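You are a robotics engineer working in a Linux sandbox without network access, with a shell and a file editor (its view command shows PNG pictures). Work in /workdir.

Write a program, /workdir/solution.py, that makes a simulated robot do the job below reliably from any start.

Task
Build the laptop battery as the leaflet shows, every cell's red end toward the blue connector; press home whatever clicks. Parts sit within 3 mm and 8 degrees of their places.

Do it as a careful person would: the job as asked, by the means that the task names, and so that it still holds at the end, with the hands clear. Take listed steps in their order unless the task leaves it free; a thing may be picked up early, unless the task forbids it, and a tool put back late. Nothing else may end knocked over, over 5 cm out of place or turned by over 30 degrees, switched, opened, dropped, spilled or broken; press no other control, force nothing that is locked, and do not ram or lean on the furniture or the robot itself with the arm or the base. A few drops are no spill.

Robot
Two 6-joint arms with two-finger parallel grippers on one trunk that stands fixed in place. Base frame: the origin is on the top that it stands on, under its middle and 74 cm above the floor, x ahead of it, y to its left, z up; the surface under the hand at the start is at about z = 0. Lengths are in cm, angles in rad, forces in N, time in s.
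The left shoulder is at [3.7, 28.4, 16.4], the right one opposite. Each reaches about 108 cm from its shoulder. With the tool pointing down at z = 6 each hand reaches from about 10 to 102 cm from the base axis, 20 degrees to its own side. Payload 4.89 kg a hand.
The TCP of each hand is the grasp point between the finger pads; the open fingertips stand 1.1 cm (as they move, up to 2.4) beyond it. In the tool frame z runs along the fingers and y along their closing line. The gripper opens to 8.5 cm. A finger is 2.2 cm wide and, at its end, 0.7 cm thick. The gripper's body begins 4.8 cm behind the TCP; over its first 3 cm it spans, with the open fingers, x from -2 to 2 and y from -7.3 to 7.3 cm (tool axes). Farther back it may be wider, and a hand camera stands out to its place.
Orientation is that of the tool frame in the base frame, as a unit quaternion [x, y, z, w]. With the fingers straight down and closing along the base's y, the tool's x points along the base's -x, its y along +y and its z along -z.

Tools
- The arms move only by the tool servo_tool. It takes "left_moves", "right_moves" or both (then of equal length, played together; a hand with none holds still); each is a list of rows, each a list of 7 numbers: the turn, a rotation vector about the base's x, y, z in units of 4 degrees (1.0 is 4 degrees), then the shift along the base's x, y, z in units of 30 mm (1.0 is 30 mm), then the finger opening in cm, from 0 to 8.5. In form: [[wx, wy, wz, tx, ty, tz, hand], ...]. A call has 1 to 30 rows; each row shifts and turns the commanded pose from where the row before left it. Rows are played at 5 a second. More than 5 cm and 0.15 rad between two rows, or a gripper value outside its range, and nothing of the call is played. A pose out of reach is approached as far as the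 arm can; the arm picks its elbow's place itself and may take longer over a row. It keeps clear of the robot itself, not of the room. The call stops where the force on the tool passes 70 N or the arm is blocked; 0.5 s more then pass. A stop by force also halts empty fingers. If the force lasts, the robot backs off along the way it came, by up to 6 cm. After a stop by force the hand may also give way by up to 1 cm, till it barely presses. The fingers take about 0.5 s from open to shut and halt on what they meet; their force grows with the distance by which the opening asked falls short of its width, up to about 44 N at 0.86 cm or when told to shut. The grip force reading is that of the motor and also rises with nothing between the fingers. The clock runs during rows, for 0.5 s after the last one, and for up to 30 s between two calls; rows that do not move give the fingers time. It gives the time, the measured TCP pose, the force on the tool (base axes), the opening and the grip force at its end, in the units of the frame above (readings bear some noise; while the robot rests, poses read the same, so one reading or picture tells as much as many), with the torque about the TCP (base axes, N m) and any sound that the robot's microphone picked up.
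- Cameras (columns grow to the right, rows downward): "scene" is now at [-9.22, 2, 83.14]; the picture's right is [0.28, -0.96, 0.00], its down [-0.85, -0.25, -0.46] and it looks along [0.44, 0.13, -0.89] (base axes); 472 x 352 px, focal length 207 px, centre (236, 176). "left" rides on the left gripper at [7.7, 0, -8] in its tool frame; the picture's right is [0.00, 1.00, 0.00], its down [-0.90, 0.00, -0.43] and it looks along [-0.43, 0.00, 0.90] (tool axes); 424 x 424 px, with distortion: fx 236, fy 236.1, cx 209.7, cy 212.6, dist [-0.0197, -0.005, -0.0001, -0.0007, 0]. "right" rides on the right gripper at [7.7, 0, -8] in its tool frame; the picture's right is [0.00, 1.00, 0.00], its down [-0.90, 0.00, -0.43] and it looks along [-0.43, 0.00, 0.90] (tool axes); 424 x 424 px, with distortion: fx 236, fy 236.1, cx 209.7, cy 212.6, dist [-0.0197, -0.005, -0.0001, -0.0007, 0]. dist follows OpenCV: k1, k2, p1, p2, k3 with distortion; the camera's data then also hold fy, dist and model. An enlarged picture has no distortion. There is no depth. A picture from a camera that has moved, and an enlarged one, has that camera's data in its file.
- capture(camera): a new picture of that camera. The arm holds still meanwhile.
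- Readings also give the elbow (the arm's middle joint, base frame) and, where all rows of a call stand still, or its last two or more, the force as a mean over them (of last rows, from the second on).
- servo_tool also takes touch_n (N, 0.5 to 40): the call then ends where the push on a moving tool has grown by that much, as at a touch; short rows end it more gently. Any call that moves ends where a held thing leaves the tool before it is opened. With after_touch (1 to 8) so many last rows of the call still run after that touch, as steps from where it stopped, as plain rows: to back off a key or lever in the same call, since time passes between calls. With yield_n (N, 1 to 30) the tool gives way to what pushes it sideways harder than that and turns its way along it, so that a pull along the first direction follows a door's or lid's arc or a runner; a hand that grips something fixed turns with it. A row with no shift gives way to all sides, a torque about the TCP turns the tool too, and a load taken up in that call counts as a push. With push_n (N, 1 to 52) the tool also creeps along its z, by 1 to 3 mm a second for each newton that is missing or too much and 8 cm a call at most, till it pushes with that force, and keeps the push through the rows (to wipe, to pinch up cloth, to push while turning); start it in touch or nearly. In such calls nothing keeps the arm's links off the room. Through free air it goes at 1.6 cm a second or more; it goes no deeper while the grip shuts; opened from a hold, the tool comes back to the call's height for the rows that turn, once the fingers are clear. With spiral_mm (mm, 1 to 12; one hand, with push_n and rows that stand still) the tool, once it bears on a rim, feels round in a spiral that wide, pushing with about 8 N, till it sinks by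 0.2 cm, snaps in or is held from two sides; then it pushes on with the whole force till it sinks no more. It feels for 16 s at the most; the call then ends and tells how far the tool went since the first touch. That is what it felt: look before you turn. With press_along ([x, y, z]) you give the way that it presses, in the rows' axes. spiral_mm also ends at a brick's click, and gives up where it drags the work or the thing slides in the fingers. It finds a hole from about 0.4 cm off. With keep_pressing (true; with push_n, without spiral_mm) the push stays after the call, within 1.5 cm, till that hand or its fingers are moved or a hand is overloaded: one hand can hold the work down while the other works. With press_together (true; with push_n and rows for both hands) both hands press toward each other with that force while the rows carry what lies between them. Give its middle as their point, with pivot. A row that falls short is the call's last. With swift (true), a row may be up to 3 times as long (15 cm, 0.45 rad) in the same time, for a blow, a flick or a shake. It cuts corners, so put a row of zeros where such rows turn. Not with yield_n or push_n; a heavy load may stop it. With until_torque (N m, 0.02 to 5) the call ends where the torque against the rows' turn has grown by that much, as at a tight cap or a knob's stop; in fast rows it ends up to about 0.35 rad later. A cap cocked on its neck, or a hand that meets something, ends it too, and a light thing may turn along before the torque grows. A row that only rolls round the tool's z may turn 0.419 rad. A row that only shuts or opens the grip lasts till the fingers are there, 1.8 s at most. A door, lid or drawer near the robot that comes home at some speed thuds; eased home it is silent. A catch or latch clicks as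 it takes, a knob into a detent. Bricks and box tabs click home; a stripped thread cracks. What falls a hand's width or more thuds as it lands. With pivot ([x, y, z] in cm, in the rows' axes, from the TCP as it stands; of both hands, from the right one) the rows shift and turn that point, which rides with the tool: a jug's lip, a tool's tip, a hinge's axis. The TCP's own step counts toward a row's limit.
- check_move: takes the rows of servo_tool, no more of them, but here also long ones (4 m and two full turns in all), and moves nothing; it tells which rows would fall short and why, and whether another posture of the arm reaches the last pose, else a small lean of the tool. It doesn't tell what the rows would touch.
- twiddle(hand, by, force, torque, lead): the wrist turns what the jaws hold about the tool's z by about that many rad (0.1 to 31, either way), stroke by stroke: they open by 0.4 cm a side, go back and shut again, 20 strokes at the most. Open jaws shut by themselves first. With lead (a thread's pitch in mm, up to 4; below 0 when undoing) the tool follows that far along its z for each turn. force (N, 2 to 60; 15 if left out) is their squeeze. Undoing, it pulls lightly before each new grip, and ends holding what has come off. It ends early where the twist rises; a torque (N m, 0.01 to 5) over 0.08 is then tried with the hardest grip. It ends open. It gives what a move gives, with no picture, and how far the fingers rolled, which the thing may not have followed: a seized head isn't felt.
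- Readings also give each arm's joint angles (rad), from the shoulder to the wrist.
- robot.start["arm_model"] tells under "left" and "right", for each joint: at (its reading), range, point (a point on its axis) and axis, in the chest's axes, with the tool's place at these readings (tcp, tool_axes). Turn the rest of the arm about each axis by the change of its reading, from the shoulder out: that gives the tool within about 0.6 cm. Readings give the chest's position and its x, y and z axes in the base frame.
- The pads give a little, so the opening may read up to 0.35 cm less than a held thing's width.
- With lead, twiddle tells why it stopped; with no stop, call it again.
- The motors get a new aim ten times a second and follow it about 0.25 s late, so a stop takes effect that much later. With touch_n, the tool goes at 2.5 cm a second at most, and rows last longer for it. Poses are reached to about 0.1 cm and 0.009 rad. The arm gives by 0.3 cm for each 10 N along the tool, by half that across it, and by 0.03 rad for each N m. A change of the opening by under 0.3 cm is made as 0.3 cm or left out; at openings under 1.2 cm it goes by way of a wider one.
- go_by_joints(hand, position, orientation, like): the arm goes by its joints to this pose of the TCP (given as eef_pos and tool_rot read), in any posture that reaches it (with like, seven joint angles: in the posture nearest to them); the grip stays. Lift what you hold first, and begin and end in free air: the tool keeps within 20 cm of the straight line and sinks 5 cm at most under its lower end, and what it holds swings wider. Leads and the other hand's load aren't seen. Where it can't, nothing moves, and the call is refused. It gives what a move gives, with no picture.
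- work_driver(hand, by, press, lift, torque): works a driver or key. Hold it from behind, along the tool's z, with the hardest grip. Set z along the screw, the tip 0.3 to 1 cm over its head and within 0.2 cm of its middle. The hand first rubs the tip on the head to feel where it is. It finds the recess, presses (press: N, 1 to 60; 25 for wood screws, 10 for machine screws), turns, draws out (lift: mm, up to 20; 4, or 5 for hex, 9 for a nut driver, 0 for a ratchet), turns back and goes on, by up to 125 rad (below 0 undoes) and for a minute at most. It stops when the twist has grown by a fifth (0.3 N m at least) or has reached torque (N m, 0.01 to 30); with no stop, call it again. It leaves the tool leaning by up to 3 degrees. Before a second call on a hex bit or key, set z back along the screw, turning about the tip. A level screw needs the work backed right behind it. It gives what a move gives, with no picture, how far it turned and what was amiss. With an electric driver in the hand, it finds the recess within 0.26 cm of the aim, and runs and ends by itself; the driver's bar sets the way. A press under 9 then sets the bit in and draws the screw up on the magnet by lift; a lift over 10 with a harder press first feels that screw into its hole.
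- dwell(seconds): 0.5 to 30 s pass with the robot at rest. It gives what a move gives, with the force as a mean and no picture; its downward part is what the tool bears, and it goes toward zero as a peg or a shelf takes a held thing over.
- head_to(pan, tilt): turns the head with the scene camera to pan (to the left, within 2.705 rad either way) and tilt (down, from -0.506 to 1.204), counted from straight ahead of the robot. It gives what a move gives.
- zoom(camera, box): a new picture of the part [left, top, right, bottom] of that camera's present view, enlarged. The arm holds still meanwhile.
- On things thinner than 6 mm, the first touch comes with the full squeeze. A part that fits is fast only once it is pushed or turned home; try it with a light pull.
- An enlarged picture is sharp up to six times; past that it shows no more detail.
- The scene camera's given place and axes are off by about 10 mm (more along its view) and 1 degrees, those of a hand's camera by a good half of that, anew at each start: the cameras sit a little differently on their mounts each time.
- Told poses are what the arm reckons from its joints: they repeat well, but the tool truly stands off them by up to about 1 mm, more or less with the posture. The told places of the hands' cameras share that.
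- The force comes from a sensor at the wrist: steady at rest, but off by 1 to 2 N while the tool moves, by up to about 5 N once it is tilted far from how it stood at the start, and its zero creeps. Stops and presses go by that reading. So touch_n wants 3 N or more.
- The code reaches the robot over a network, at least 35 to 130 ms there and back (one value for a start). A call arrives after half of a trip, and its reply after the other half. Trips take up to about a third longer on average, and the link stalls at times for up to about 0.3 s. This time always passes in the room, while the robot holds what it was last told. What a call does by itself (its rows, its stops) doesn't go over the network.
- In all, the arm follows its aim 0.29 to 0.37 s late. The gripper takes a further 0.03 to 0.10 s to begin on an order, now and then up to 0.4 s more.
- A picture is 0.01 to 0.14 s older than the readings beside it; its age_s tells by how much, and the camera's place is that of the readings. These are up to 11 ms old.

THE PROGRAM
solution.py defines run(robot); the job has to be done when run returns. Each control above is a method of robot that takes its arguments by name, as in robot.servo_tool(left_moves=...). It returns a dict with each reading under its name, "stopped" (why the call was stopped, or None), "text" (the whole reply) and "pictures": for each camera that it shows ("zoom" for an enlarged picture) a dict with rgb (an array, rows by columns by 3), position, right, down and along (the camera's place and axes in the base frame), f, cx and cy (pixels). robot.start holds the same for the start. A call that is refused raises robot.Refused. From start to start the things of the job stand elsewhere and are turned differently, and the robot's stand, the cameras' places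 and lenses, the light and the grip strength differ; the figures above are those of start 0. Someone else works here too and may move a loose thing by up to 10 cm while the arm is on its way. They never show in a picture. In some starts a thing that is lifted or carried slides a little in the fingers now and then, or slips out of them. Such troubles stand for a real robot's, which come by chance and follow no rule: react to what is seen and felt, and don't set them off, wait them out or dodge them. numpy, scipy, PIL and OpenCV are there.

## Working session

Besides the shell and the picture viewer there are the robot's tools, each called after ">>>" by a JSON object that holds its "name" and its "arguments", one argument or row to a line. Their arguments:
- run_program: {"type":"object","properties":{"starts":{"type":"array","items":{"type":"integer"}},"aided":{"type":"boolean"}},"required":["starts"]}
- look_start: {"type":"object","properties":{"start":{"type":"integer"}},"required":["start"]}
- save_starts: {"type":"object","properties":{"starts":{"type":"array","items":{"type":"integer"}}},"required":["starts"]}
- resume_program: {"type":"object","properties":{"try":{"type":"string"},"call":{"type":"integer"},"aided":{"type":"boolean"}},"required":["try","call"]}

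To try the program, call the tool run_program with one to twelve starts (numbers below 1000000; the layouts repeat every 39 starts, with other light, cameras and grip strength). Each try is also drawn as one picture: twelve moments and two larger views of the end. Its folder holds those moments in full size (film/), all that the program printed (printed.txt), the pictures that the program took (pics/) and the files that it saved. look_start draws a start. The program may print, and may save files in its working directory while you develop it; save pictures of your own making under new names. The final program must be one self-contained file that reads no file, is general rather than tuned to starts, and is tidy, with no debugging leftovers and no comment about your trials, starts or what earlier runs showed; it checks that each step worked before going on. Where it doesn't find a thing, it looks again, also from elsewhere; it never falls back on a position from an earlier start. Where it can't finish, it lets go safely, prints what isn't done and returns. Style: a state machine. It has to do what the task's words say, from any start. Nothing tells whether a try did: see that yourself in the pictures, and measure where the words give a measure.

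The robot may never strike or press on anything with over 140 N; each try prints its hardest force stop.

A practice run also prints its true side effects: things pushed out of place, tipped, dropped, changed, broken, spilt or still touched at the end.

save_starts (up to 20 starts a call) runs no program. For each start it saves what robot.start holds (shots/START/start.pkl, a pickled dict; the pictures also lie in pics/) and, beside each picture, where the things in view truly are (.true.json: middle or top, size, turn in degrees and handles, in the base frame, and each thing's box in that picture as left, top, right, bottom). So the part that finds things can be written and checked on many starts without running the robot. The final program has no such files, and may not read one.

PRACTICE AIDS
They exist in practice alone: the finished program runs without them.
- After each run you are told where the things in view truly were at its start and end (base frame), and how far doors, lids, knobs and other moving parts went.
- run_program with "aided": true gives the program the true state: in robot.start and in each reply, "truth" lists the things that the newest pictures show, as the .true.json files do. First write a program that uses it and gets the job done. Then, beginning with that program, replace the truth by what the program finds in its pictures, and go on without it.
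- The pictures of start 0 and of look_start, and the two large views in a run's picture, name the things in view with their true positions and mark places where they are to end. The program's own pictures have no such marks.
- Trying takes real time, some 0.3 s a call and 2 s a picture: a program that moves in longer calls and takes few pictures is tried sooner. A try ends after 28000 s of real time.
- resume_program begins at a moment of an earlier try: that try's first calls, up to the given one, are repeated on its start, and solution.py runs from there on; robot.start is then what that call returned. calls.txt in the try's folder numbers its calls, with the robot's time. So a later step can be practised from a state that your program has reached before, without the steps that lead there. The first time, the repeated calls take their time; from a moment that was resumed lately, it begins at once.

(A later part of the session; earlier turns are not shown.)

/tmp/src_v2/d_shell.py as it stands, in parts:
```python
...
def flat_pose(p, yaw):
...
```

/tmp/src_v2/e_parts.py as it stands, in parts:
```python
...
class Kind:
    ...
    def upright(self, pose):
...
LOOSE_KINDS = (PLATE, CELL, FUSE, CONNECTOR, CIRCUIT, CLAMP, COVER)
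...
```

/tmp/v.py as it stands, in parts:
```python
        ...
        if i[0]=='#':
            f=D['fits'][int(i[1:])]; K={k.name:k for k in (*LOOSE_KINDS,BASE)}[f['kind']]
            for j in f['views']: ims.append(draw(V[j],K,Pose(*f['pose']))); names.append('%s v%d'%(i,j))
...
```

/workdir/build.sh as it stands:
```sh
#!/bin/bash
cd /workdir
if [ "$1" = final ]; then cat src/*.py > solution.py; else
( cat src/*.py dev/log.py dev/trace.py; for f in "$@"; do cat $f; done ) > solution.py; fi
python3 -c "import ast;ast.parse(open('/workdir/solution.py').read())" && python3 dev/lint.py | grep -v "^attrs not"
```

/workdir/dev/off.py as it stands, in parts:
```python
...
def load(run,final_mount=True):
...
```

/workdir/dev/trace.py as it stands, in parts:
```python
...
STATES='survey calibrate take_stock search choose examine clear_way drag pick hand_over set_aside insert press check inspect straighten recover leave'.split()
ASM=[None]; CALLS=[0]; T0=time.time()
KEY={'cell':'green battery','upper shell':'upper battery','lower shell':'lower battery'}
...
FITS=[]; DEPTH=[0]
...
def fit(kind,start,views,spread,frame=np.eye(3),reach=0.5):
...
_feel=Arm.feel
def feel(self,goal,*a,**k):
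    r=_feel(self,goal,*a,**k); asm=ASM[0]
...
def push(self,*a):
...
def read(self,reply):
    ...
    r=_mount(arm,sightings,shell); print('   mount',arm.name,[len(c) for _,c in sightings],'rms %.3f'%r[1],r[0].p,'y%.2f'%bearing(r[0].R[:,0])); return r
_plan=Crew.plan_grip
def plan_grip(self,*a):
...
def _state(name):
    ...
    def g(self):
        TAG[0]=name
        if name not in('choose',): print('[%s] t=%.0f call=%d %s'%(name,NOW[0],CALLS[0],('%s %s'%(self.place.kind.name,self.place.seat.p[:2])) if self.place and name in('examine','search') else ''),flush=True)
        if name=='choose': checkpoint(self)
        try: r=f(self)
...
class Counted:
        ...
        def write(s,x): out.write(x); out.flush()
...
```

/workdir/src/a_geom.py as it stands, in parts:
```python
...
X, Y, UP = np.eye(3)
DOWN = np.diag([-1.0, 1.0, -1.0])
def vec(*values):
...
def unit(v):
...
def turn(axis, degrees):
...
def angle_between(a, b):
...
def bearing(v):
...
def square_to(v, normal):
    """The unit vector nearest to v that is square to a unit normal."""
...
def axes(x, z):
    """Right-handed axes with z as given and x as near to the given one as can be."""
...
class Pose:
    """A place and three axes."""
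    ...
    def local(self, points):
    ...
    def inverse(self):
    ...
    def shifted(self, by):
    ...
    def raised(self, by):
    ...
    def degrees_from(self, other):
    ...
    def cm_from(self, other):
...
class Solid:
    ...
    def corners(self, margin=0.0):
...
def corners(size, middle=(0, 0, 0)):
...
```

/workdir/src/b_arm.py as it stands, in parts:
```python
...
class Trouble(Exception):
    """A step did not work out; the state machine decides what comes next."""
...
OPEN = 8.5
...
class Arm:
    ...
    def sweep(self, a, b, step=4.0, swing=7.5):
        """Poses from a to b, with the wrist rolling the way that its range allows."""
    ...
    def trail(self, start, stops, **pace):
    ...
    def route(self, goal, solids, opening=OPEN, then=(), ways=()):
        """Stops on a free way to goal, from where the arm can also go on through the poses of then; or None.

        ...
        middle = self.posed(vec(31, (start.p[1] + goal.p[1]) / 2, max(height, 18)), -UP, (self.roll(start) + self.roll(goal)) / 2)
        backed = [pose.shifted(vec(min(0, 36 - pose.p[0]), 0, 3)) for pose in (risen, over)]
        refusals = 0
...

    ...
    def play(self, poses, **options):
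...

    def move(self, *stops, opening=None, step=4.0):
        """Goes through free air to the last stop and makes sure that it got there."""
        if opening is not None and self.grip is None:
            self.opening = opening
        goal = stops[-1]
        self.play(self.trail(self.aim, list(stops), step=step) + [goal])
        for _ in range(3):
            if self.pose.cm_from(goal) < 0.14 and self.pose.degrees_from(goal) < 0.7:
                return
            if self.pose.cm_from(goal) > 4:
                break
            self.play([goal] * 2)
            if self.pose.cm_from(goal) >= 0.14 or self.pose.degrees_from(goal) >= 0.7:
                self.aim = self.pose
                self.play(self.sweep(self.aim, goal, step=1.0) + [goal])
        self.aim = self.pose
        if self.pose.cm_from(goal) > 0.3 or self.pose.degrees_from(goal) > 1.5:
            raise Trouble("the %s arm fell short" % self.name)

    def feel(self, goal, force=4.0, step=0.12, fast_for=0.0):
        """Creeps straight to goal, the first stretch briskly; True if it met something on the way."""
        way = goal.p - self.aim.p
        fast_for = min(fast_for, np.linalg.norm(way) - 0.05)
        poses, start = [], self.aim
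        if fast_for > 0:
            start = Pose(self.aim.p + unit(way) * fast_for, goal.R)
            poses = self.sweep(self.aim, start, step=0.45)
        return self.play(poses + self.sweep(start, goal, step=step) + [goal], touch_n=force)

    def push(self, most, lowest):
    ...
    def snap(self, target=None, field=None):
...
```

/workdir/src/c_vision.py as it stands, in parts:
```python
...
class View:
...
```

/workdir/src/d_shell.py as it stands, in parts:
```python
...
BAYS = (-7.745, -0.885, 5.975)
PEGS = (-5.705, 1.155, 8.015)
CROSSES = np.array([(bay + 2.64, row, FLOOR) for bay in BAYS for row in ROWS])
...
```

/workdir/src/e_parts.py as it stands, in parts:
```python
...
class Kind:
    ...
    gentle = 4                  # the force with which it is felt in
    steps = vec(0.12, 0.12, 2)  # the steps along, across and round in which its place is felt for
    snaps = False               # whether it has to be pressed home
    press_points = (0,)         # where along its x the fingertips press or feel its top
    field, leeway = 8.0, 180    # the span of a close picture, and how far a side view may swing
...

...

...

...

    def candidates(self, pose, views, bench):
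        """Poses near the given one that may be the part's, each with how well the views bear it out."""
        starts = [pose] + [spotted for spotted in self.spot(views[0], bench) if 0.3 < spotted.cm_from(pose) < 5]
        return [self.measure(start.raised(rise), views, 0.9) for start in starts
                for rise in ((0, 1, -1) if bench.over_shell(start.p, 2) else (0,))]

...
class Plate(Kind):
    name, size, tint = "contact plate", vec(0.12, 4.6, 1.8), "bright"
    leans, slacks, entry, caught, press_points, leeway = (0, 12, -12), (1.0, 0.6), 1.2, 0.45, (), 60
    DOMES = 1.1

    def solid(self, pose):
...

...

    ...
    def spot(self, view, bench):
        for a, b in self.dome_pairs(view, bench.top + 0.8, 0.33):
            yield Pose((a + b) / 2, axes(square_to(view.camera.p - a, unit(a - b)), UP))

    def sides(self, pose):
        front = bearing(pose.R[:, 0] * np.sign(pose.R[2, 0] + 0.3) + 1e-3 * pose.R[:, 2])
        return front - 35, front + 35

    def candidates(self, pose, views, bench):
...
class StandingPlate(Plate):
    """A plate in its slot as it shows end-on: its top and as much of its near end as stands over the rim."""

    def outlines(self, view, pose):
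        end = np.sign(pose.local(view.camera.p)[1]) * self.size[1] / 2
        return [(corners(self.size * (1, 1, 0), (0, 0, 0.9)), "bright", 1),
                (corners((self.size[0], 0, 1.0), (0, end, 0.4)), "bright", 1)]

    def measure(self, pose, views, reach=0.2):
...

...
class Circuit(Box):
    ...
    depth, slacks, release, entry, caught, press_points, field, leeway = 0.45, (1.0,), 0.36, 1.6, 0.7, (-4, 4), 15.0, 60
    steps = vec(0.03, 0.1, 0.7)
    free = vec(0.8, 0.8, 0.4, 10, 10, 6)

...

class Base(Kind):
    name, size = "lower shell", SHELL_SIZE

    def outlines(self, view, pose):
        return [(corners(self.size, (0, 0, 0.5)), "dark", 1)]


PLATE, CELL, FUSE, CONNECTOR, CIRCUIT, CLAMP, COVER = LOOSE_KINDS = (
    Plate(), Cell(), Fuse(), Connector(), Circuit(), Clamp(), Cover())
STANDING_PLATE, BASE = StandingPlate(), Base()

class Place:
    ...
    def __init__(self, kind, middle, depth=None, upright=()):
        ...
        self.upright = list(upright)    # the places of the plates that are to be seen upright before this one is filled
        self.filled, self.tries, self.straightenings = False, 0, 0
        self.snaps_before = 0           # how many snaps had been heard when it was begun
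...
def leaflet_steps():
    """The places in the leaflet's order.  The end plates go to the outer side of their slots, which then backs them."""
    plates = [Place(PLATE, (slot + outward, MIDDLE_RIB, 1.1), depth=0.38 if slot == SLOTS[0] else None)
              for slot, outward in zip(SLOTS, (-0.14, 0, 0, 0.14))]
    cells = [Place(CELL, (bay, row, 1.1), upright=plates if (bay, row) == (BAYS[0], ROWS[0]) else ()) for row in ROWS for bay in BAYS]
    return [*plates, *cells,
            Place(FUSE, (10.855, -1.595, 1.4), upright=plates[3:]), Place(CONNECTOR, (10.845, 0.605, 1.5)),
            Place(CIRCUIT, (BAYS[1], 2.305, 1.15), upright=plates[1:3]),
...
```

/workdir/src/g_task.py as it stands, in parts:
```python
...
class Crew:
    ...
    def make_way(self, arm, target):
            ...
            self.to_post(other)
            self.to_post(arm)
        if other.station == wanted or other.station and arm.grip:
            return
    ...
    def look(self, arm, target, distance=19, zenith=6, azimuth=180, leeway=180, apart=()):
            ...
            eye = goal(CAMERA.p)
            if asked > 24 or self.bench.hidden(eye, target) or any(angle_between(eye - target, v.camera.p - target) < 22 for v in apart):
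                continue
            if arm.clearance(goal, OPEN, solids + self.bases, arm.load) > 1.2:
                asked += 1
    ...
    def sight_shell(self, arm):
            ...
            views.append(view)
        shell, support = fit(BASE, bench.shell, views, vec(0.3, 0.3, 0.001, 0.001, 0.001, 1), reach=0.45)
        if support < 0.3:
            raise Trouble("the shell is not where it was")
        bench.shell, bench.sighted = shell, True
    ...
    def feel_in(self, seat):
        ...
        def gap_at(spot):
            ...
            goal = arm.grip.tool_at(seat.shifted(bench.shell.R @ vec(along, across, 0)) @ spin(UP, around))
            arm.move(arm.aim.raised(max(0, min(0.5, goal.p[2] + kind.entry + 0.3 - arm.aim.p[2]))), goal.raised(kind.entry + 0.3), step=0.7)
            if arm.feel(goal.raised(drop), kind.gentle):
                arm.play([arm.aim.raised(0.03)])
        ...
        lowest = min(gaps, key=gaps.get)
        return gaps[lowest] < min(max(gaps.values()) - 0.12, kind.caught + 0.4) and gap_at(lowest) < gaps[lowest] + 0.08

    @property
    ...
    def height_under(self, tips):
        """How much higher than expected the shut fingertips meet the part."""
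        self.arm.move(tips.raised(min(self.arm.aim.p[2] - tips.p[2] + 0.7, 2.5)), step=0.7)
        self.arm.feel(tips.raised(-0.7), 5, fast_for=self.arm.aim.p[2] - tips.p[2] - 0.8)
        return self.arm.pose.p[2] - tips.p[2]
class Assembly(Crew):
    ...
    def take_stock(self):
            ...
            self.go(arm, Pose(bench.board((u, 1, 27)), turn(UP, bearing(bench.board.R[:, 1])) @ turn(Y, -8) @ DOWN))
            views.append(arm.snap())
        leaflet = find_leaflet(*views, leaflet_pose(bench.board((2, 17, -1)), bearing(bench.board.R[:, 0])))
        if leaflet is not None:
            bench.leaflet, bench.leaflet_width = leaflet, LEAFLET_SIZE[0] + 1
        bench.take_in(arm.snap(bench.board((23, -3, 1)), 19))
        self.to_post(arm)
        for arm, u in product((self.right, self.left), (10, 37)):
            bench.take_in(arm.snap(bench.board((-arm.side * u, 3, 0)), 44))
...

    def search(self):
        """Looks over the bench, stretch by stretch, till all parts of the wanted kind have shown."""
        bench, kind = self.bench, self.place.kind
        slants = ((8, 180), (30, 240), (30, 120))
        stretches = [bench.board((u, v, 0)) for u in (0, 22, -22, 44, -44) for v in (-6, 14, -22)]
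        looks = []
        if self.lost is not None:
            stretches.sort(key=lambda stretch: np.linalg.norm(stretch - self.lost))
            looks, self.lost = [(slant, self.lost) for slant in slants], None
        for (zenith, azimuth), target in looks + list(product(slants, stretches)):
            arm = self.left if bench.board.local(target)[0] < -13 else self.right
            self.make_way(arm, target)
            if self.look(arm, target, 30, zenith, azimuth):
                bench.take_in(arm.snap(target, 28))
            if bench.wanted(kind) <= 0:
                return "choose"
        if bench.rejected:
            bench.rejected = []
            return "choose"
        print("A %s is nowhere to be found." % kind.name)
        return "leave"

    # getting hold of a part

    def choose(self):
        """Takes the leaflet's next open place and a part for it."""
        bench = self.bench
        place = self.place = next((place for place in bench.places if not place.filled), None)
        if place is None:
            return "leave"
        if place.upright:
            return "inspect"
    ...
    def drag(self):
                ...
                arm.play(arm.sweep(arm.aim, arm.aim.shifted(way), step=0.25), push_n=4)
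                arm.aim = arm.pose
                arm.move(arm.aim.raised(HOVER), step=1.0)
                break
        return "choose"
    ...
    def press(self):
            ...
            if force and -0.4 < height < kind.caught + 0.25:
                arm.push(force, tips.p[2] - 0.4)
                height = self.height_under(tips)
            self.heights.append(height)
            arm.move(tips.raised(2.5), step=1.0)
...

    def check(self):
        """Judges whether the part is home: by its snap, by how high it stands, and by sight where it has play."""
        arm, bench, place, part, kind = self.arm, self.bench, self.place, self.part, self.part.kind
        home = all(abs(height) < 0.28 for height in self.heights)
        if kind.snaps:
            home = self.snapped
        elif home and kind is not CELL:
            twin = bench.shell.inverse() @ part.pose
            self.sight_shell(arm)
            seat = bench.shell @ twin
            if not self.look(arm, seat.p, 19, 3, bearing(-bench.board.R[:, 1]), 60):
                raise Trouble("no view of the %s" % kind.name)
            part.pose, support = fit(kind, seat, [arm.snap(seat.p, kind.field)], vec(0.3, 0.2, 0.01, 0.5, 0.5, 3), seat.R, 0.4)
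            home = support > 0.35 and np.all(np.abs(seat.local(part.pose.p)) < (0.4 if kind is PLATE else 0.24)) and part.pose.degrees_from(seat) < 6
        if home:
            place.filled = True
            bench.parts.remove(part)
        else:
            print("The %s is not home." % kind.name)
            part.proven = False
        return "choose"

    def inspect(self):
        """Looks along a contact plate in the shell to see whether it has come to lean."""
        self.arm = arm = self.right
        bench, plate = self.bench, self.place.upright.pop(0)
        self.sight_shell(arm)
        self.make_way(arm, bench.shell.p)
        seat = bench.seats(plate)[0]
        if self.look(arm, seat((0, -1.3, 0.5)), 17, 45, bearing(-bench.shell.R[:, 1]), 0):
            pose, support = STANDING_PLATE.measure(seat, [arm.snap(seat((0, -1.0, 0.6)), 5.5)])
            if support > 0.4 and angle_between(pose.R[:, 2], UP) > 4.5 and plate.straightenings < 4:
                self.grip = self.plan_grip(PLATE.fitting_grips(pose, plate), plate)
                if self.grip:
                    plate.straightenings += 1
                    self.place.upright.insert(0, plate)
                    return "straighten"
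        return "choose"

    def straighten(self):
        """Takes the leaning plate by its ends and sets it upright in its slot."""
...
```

```bash
cd /workdir && cat > dev/ed.py <<'EOF'
def edit(path,*pairs):
    path='/workdir/src/'+path; s=open(path).read()
    for a,b in zip(pairs[::2],pairs[1::2]):
        assert s.count(a)==1,(path,s.count(a),a)
        s=s.replace(a,b)
    open(path,'w').write(s)
def between(path,a,b,new):
    path='/workdir/src/'+path; s=open(path).read()
    assert s.count(a)==1,(path,s.count(a),a)
    i=s.index(a); j=s.index(b,i); open(path,'w').write(s[:i]+new+s[j:])
EOF
python3 - <<'EOF'
exec(open('/workdir/dev/ed.py').read())
between('b_arm.py','    def move(self, *stops','    def feel(self','''    def move(self, *stops, opening=None, step=4.0):
        """Goes through free air to the last stop and makes sure that it got there."""
        if opening is not None and self.grip is None:
            self.opening = opening
        goal = stops[-1]
        self.play(self.trail(self.aim, list(stops), step=step) + [goal])
        for attempt in range(5):
            if self.is_at(goal, 0.14, 0.7) or not self.is_at(goal, 4, 20) or np.linalg.norm(self.force) > 12:
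                break
            if attempt % 2:
                self.aim = self.pose
            self.play(self.sweep(self.aim, goal, step=1.0) + [goal])
        if not self.is_at(goal, 0.3, 1.5):
            raise Trouble("the %s arm fell short" % self.name)

    def is_at(self, goal, cm, degrees):
        return self.pose.cm_from(goal) < cm and self.pose.degrees_from(goal) < degrees

    def settle(self):
        """Trims the last of the sideways error off the pose, for a close fit."""
        goal = self.aim
        for _ in range(4):
            error = (goal.p - self.pose.p) * (1, 1, 0)
            if np.linalg.norm(error) < 0.045:
                return
            self.play([goal.shifted(0.7 * error)])
            self.aim = goal

''')
edit('b_arm.py',
"backed = [pose.shifted(vec(min(0, 36 - pose.p[0]), 0, 3)) for pose in (risen, over)]",
"backed = [pose.shifted(vec(np.clip(pose.p[0], 30, 36) - pose.p[0], 0, 3)) for pose in (risen, over)]")
edit('d_shell.py',"PEGS = (-5.705, 1.155, 8.015)","PEGS = (-5.775, 1.085, 7.945)")
edit('e_parts.py',
'''class Base(Kind):
    name, size = "lower shell", SHELL_SIZE

    def outlines(self, view, pose):
        return [(corners(self.size, (0, 0, 0.5)), "dark", 1)]


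''','',
"STANDING_PLATE, BASE = StandingPlate(), Base()","STANDING_PLATE = StandingPlate()",
'''    """The places in the leaflet's order.  The end plates go to the outer side of their slots, which then backs them."""
    plates = [Place(PLATE, (slot + outward, MIDDLE_RIB, 1.1), depth=0.38 if slot == SLOTS[0] else None)
              for slot, outward in zip(SLOTS, (-0.14, 0, 0, 0.14))]
''','''    """The places in the leaflet's order."""
    plates = [Place(PLATE, (slot, MIDDLE_RIB, 1.1), depth=0.38 if slot == SLOTS[0] else None) for slot in SLOTS]
''',
"(10.855, -1.595, 1.4)","(10.88, -1.595, 1.4)","(10.845, 0.605, 1.5)","(10.88, 0.635, 1.5)",
"steps = vec(0.12, 0.12, 2)  #","steps = vec(0.09, 0.09, 2)  #",
"(0, 12, -12), (1.0, 0.6), 1.2, 0.45, (), 60","(0, 12, -12), (1.0, 0.6), 1.2, 0.55, (), 60",
'''            yield Pose((a + b) / 2, axes(square_to(view.camera.p - a, unit(a - b)), UP))
''','''            yield Pose((a + b) / 2, axes(square_to(view.camera.p - a, unit(a - b)), UP))
        for _, _, outline in view.blobs(view.tint("pale") > 1.8, bench.top + 1.8):
            middle, length, width, heading = rectangle(outline)
            if abs(length - self.size[1]) < 0.5 and width < 0.45 and bench.over_shell(middle):
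                yield flat_pose(middle - 0.9 * UP, heading - 90)
''',
'''    def candidates(self, pose, views, bench):
        pairs = [''','''    def candidates(self, pose, views, bench):
        if bench.over_shell(pose.p):
            standing, support = fit(STANDING_PLATE, flat_pose(pose.p, bearing(pose.R[:, 1]) - 90), views, vec(0.6, 0.6, 0.6, 8, 0.1, 10), pose.R)
            yield standing, support - 0.25
        pairs = [''',
'''    """A plate in its slot as it shows end-on: its top and as much of its near end as stands over the rim."""

    def outlines(self, view, pose):
        end = np.sign(pose.local(view.camera.p)[1]) * self.size[1] / 2
        return [(corners(self.size * (1, 1, 0), (0, 0, 0.9)), "bright", 1),
                (corners((self.size[0], 0, 1.0), (0, end, 0.4)), "bright", 1)]
''','''    """A plate as it shows in the shell, which its faces mirror: its top and, end-on, what of its end is over the rim."""

    def outlines(self, view, pose):
        facing = unit(pose.local(view.camera.p))[1]
        top = corners(self.size * (1, 1, 0), (0, 0, 0.9))
        end = corners((self.size[0], 0, 1.0), (0, np.sign(facing) * self.size[1] / 2, 0.4))
        return [(piece, "bright", 1) for piece in ((top, end) if abs(facing) > 0.55 else (top,))]
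''')
edit('g_task.py',
'''        shell, support = fit(BASE, bench.shell, views, vec(0.3, 0.3, 0.001, 0.001, 0.001, 1), reach=0.45)
        if support < 0.3:
''','''        shell = measure_shell(views, bench.shell)
        if shell is None:
''',
'''            if asked > 24 or self.bench.hidden(eye, target) or any(angle_between(eye - target, v.camera.p - target) < 22 for v in apart):
                continue
''','''            alike = any(angle_between(eye - target, view.camera.p - target) < 22 for view in apart)
            if asked > 24 or alike or goal.p[0] < 12 or self.bench.hidden(eye, target):
                continue
''',
'''            arm.move(arm.aim.raised(max(0, min(0.5, goal.p[2] + kind.entry + 0.3 - arm.aim.p[2]))), goal.raised(kind.entry + 0.3), step=0.7)
''','''            over = goal.raised(kind.entry + 0.1)
            arm.move(arm.aim.raised(np.clip(over.p[2] - arm.aim.p[2], 0, 0.5)), over, step=0.7)
            arm.settle()
''',
'''        return gaps[lowest] < min(max(gaps.values()) - 0.12, kind.caught + 0.4) and gap_at(lowest) < gaps[lowest] + 0.08
''','''        sunk = kind.snaps and gaps[lowest] < min(np.median(list(gaps.values())) - 0.15, kind.caught + 0.3)
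        return sunk and gap_at(lowest) < gaps[lowest] + 0.08
''',
'''        self.arm.move(tips.raised(min(self.arm.aim.p[2] - tips.p[2] + 0.7, 2.5)), step=0.7)
''','',
'''                arm.push(force, tips.p[2] - 0.4)
''','''                arm.push(force, tips.p[2] - 0.4)
                arm.move(tips.raised(height + 0.7), step=0.5)
''',
'''        bench.take_in(arm.snap(bench.board((23, -3, 1)), 19))
        self.to_post(arm)
''','''        self.to_post(arm)
''',
'''            views.append(arm.snap())
''','''            views.append(arm.snap())
            bench.take_in(arm.snap(bench.board((23, -3, 1)), 19))
''',
'''            arm.aim = arm.pose
            if arm.grip:
''','''            if not arm.is_at(arm.aim, 0.2, 1):
                arm.play(arm.sweep(arm.aim, arm.pose, step=1.0))
            if arm.grip:
''')
between('g_task.py','    def search(self):','    # getting hold of a part','''    def search(self):
        """Looks round where a part was lost, then all over the bench from several places, till none of its kind is missing."""
        bench, kind = self.bench, self.place.kind
        for view in self.searching_views():
            bench.take_in(view)
            if bench.wanted(kind) <= 0:
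                return "choose"
        if bench.rejected:
            bench.rejected = []
            return "choose"
        print("A %s is nowhere to be found." % kind.name)
        return "leave"

    def searching_views(self):
        bench, (lost, self.lost) = self.bench, (self.lost, None)
        if lost is not None:
            arm = self.left if lost[1] - bench.board.p[1] > 13 else self.right
            self.make_way(arm, lost)
            for zenith, azimuth in ((8, 180), (30, 240), (30, 120)):
                if self.look(arm, lost, 30, zenith, azimuth):
                    yield arm.snap(lost, 28)
        for (x, height), u in product(((31, 30), (22, 24), (42, 36)), (0, 18, -18, 36, -36)):
            arm, below = self.left if u < 0 else self.right, vec(x, bench.board.p[1] - u, 0)
            self.make_way(arm, below)
            stops = arm.route(Pose(below + height * UP, turn(Y, 8) @ DOWN), self.solids(arm))
            if stops:
                arm.move(*stops, opening=OPEN)
                for ahead, aside in product((-10, 12), (-10, 10)):
                    yield arm.snap(below + (ahead, aside, 0), 28)

''')
between('g_task.py','    def check(self):','    def straighten(self):','''    def check(self):
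        """Judges whether the part is home: by its snap, by how high it stands, and by sight where it has play."""
        arm, bench, place, part, kind = self.arm, self.bench, self.place, self.part, self.part.kind
        home = all(abs(height) < 0.28 for height in self.heights)
        if kind.snaps:
            home = self.snapped
        elif home and kind.play is not None:
            twin = bench.shell.inverse() @ part.pose
            self.sight_shell(arm)
            seat = bench.shell @ twin
            if not self.look(arm, seat.p, 19, 3, bearing(-bench.board.R[:, 1]), 60):
                raise Trouble("no view of the %s" % kind.name)
            part.pose, support = fit(kind, seat, [arm.snap(seat.p, kind.field)], vec(0.3, 0.2, 0.01, 0.5, 0.5, 3), seat.R, 0.5)
            home = support > 0.6 and np.all(np.abs(seat.local(part.pose.p)[:2]) < kind.play) and part.pose.degrees_from(seat) < 6
        if home:
            place.filled = True
            bench.parts.remove(part)
        else:
            print("The %s is not home." % kind.name)
            part.proven = False
        return "choose"

    def inspect(self):
        """Looks along a contact plate in the shell to see whether it has come to lean, or has left its slot."""
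        self.arm = arm = self.right
        bench, plate = self.bench, self.place.upright[0]
        self.sight_shell(arm)
        self.make_way(arm, bench.shell.p)
        seat = bench.seats(plate)[0]
        if plate.corrections < 5 and self.look(arm, seat((0, -1.3, 0.5)), 17, 45, bearing(-bench.shell.R[:, 1]), 0):
            pose, support = STANDING_PLATE.measure(seat, [arm.snap(seat((0, -1.0, 0.6)), 5.5)])
            if support < 0.5:
                plate.filled, plate.corrections = False, plate.corrections + 3
                bench.parts.append(Part(PLATE, seat))
                return "choose"
            if angle_between(pose.R[:, 2], UP) > 4.5:
                self.grip = self.plan_grip(PLATE.fitting_grips(pose, plate), plate)
                if self.grip:
                    plate.corrections += 1
                    return "straighten"
        self.place.upright.pop(0)
        return "choose"

''')
edit('e_parts.py',"self.filled, self.tries, self.straightenings = False, 0, 0","self.filled, self.tries, self.corrections = False, 0, 0",
"""    press_points = (0,) ""","""    play = None                 # how far along and across it may be seen off its seat, if that has to be looked at
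    press_points = (0,) """,
"    DOMES = 1.1\n","    play, DOMES = (0.55, 0.3), 1.1\n",
"    steps = vec(0.03, 0.1, 0.7)\n","    steps, play = vec(0.03, 0.1, 0.7), (0.24, 0.3)\n")
EOF
python3 - <<'EOF'
s=open('/workdir/dev/trace.py').read()
s=s.replace("_plan=Crew.plan_grip","""_ms=measure_shell
def measure_shell(views,shell):
    r=_ms(views,shell); T=[t for t in TRUTH[0] if 'lower battery' in t['name']]
    FITS.append(dict(state=TAG[0],kind='lower shell',start=(shell.p,shell.R),views=[v.index for v in views],pose=(r.p,r.R) if r else None))
    print('   shell v%d'%views[0].index,'%s y%.2f d%s'%(r.p,bearing(r.R[:,0]),shell.local(r.p)[:2]) if r else None,T[0]['centre'] if T else ''); return r
_plan=Crew.plan_grip""")
s=s.replace("        TAG[0]=name\n","        TAG[0]=name\n        if time.time()-T0>LIMIT[0]: raise KeyboardInterrupt\n").replace("ASM=[None];","LIMIT=[3000]; ASM=[None];")
open('/workdir/dev/trace.py','w').write(s)
s=open('/tmp/v.py').read().replace("(*LOOSE_KINDS,BASE)","LOOSE_KINDS"); open('/workdir/dev/v.py','w').write(s)
EOF
./build.sh; cat > /tmp/t8.py <<'EOF'
exec(open('/workdir/dev/off.py').read())
for run,idx,guess in (('019_start0',(64,65,66),flat_pose((29.74,3.18,2.19),90)),):
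    D,arms,V=load(run); b=Bench(flat_pose((29.73,5.44,1.09),-90)); part=Part(PLATE,guess); b.parts=[part]
    pose,s=PLATE.recognise(part,[V[i] for i in idx],b); print(pose.p,pose.R,s); part.pose=pose; print(b.place_of(part)[0])
    for i in (63,64,65,66,67,68,69): print(i,[(p.p,bearing(p.R[:,0]).round()) for p in PLATE.spot(V[i],b)])
D,arms,V=load('019_start12'); b=Bench(flat_pose((34.8,10.5,1.02),-90))
for i in (56,57,58,62,73,74): print(i,[(p.p,bearing(p.R[:,0]).round()) for p in PLATE.spot(V[i],b)])
EOF
python3 /tmp/t8.py; python3 dev/v.py 0.75 4 019_start12:57,58,62,73
```

```text
unused globals []
attrs never used []
lines 2194 longest 148
[29.5   3.17  2.19] [[ 0. -1.  0.]
 [ 1.  0.  0.]
 [-0.  0.  1.]] 0.7040614653493218
contact plate at (2.5, -0.2) cm from the shell's middle
63 [(array([29.51,  3.18,  1.99]), np.float64(-90.0))]
64 [(array([29.53,  3.17,  1.99]), np.float64(90.0))]
65 [(array([29.43,  3.04,  1.99]), np.float64(90.0))]
66 []
67 [(array([29.46, 16.65,  1.89]), np.float64(-90.0)), (array([29.48,  9.74,  1.99]), np.float64(90.0)), (array([29.5 ,  3.17,  1.99]), np.float64(89.0))]
68 [(array([29.68,  3.15,  1.89]), np.float64(-92.0)), (array([29.64,  9.92,  1.89]), np.float64(-90.0)), (array([29.55, 16.88,  1.89]), np.float64(-89.0)), (array([29.6 ,  3.26,  1.99]), np.float64(-90.0)), (array([29.54,  9.87,  1.99]), np.float64(-90.0))]
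69 [(array([29.53,  9.66,  1.99]), np.float64(90.0)), (array([29.56,  3.09,  1.99]), np.float64(90.0))]
56 [(array([34.59,  1.34,  1.82]), np.float64(-90.0))]
57 [(array([34.54, 14.78,  1.92]), np.float64(90.0)), (array([34.54, 21.73,  1.92]), np.float64(-90.0))]
58 [(array([34.58,  1.29,  1.82]), np.float64(-91.0))]
62 [(array([35.13,  1.41,  1.82]), np.float64(-90.0))]
73 []
74 [(array([34.58,  1.32,  1.82]), np.float64(-90.0))]
57 check [41.02 20.3  12.59] [-0.06 -0.   -1.  ] [34.82 20.27  2.02]
58 check [40.64  0.88 12.68] [-0.06  0.   -1.  ] [34.4   0.84  2.12]
62 inspect [29.67  0.92  7.66] [ 0.12 -0.   -0.99] [33.4   0.85  2.72]
73 examine [41.18 20.27 12.58] [-0.05  0.   -1.  ] [34.88 20.3   2.02]
```

View /tmp/m.png

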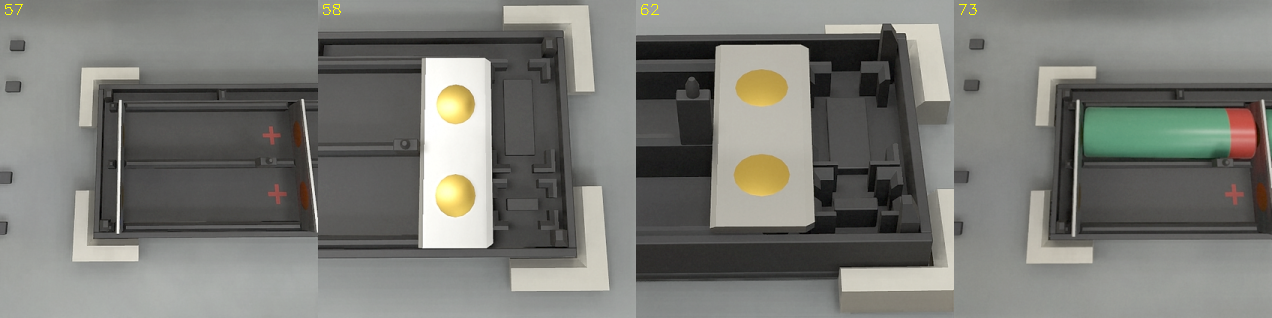

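```bash
cd /workdir && ls && ls src dev && wc -l src/*.py && cat build.sh
```

```text
build.sh
dev
pics
runs
shots
solution.py
src
start0
dev:
base.py
base2.py
calib0.py
calib1.py
dims.py
e1.py
e10.py
e11.py
e2.py
e3.py
e4.py
e5.py
e6.py
e7.py
e8.py
e9.py
ed.py
lint.py
log.py
meas.py
off.py
recal.py
sheet.py
trace.py
v.py
x_goon.py
x_reach.py
x_settle.py
x_survey.py

src:
a_geom.py
b_arm.py
c_vision.py
d_shell.py
e_parts.py
f_bench.py
g_task.py
   137 src/a_geom.py
   288 src/b_arm.py
   194 src/c_vision.py
   151 src/d_shell.py
   537 src/e_parts.py
   142 src/f_bench.py
   745 src/g_task.py
  2194 total
#!/bin/bash
cd /workdir
if [ "$1" = final ]; then cat src/*.py > solution.py; else
( cat src/*.py dev/log.py dev/trace.py; for f in "$@"; do cat $f; done ) > solution.py; fi
python3 -c "import ast;ast.parse(open('/workdir/solution.py').read())" && python3 dev/lint.py | grep -v "^attrs not"
```

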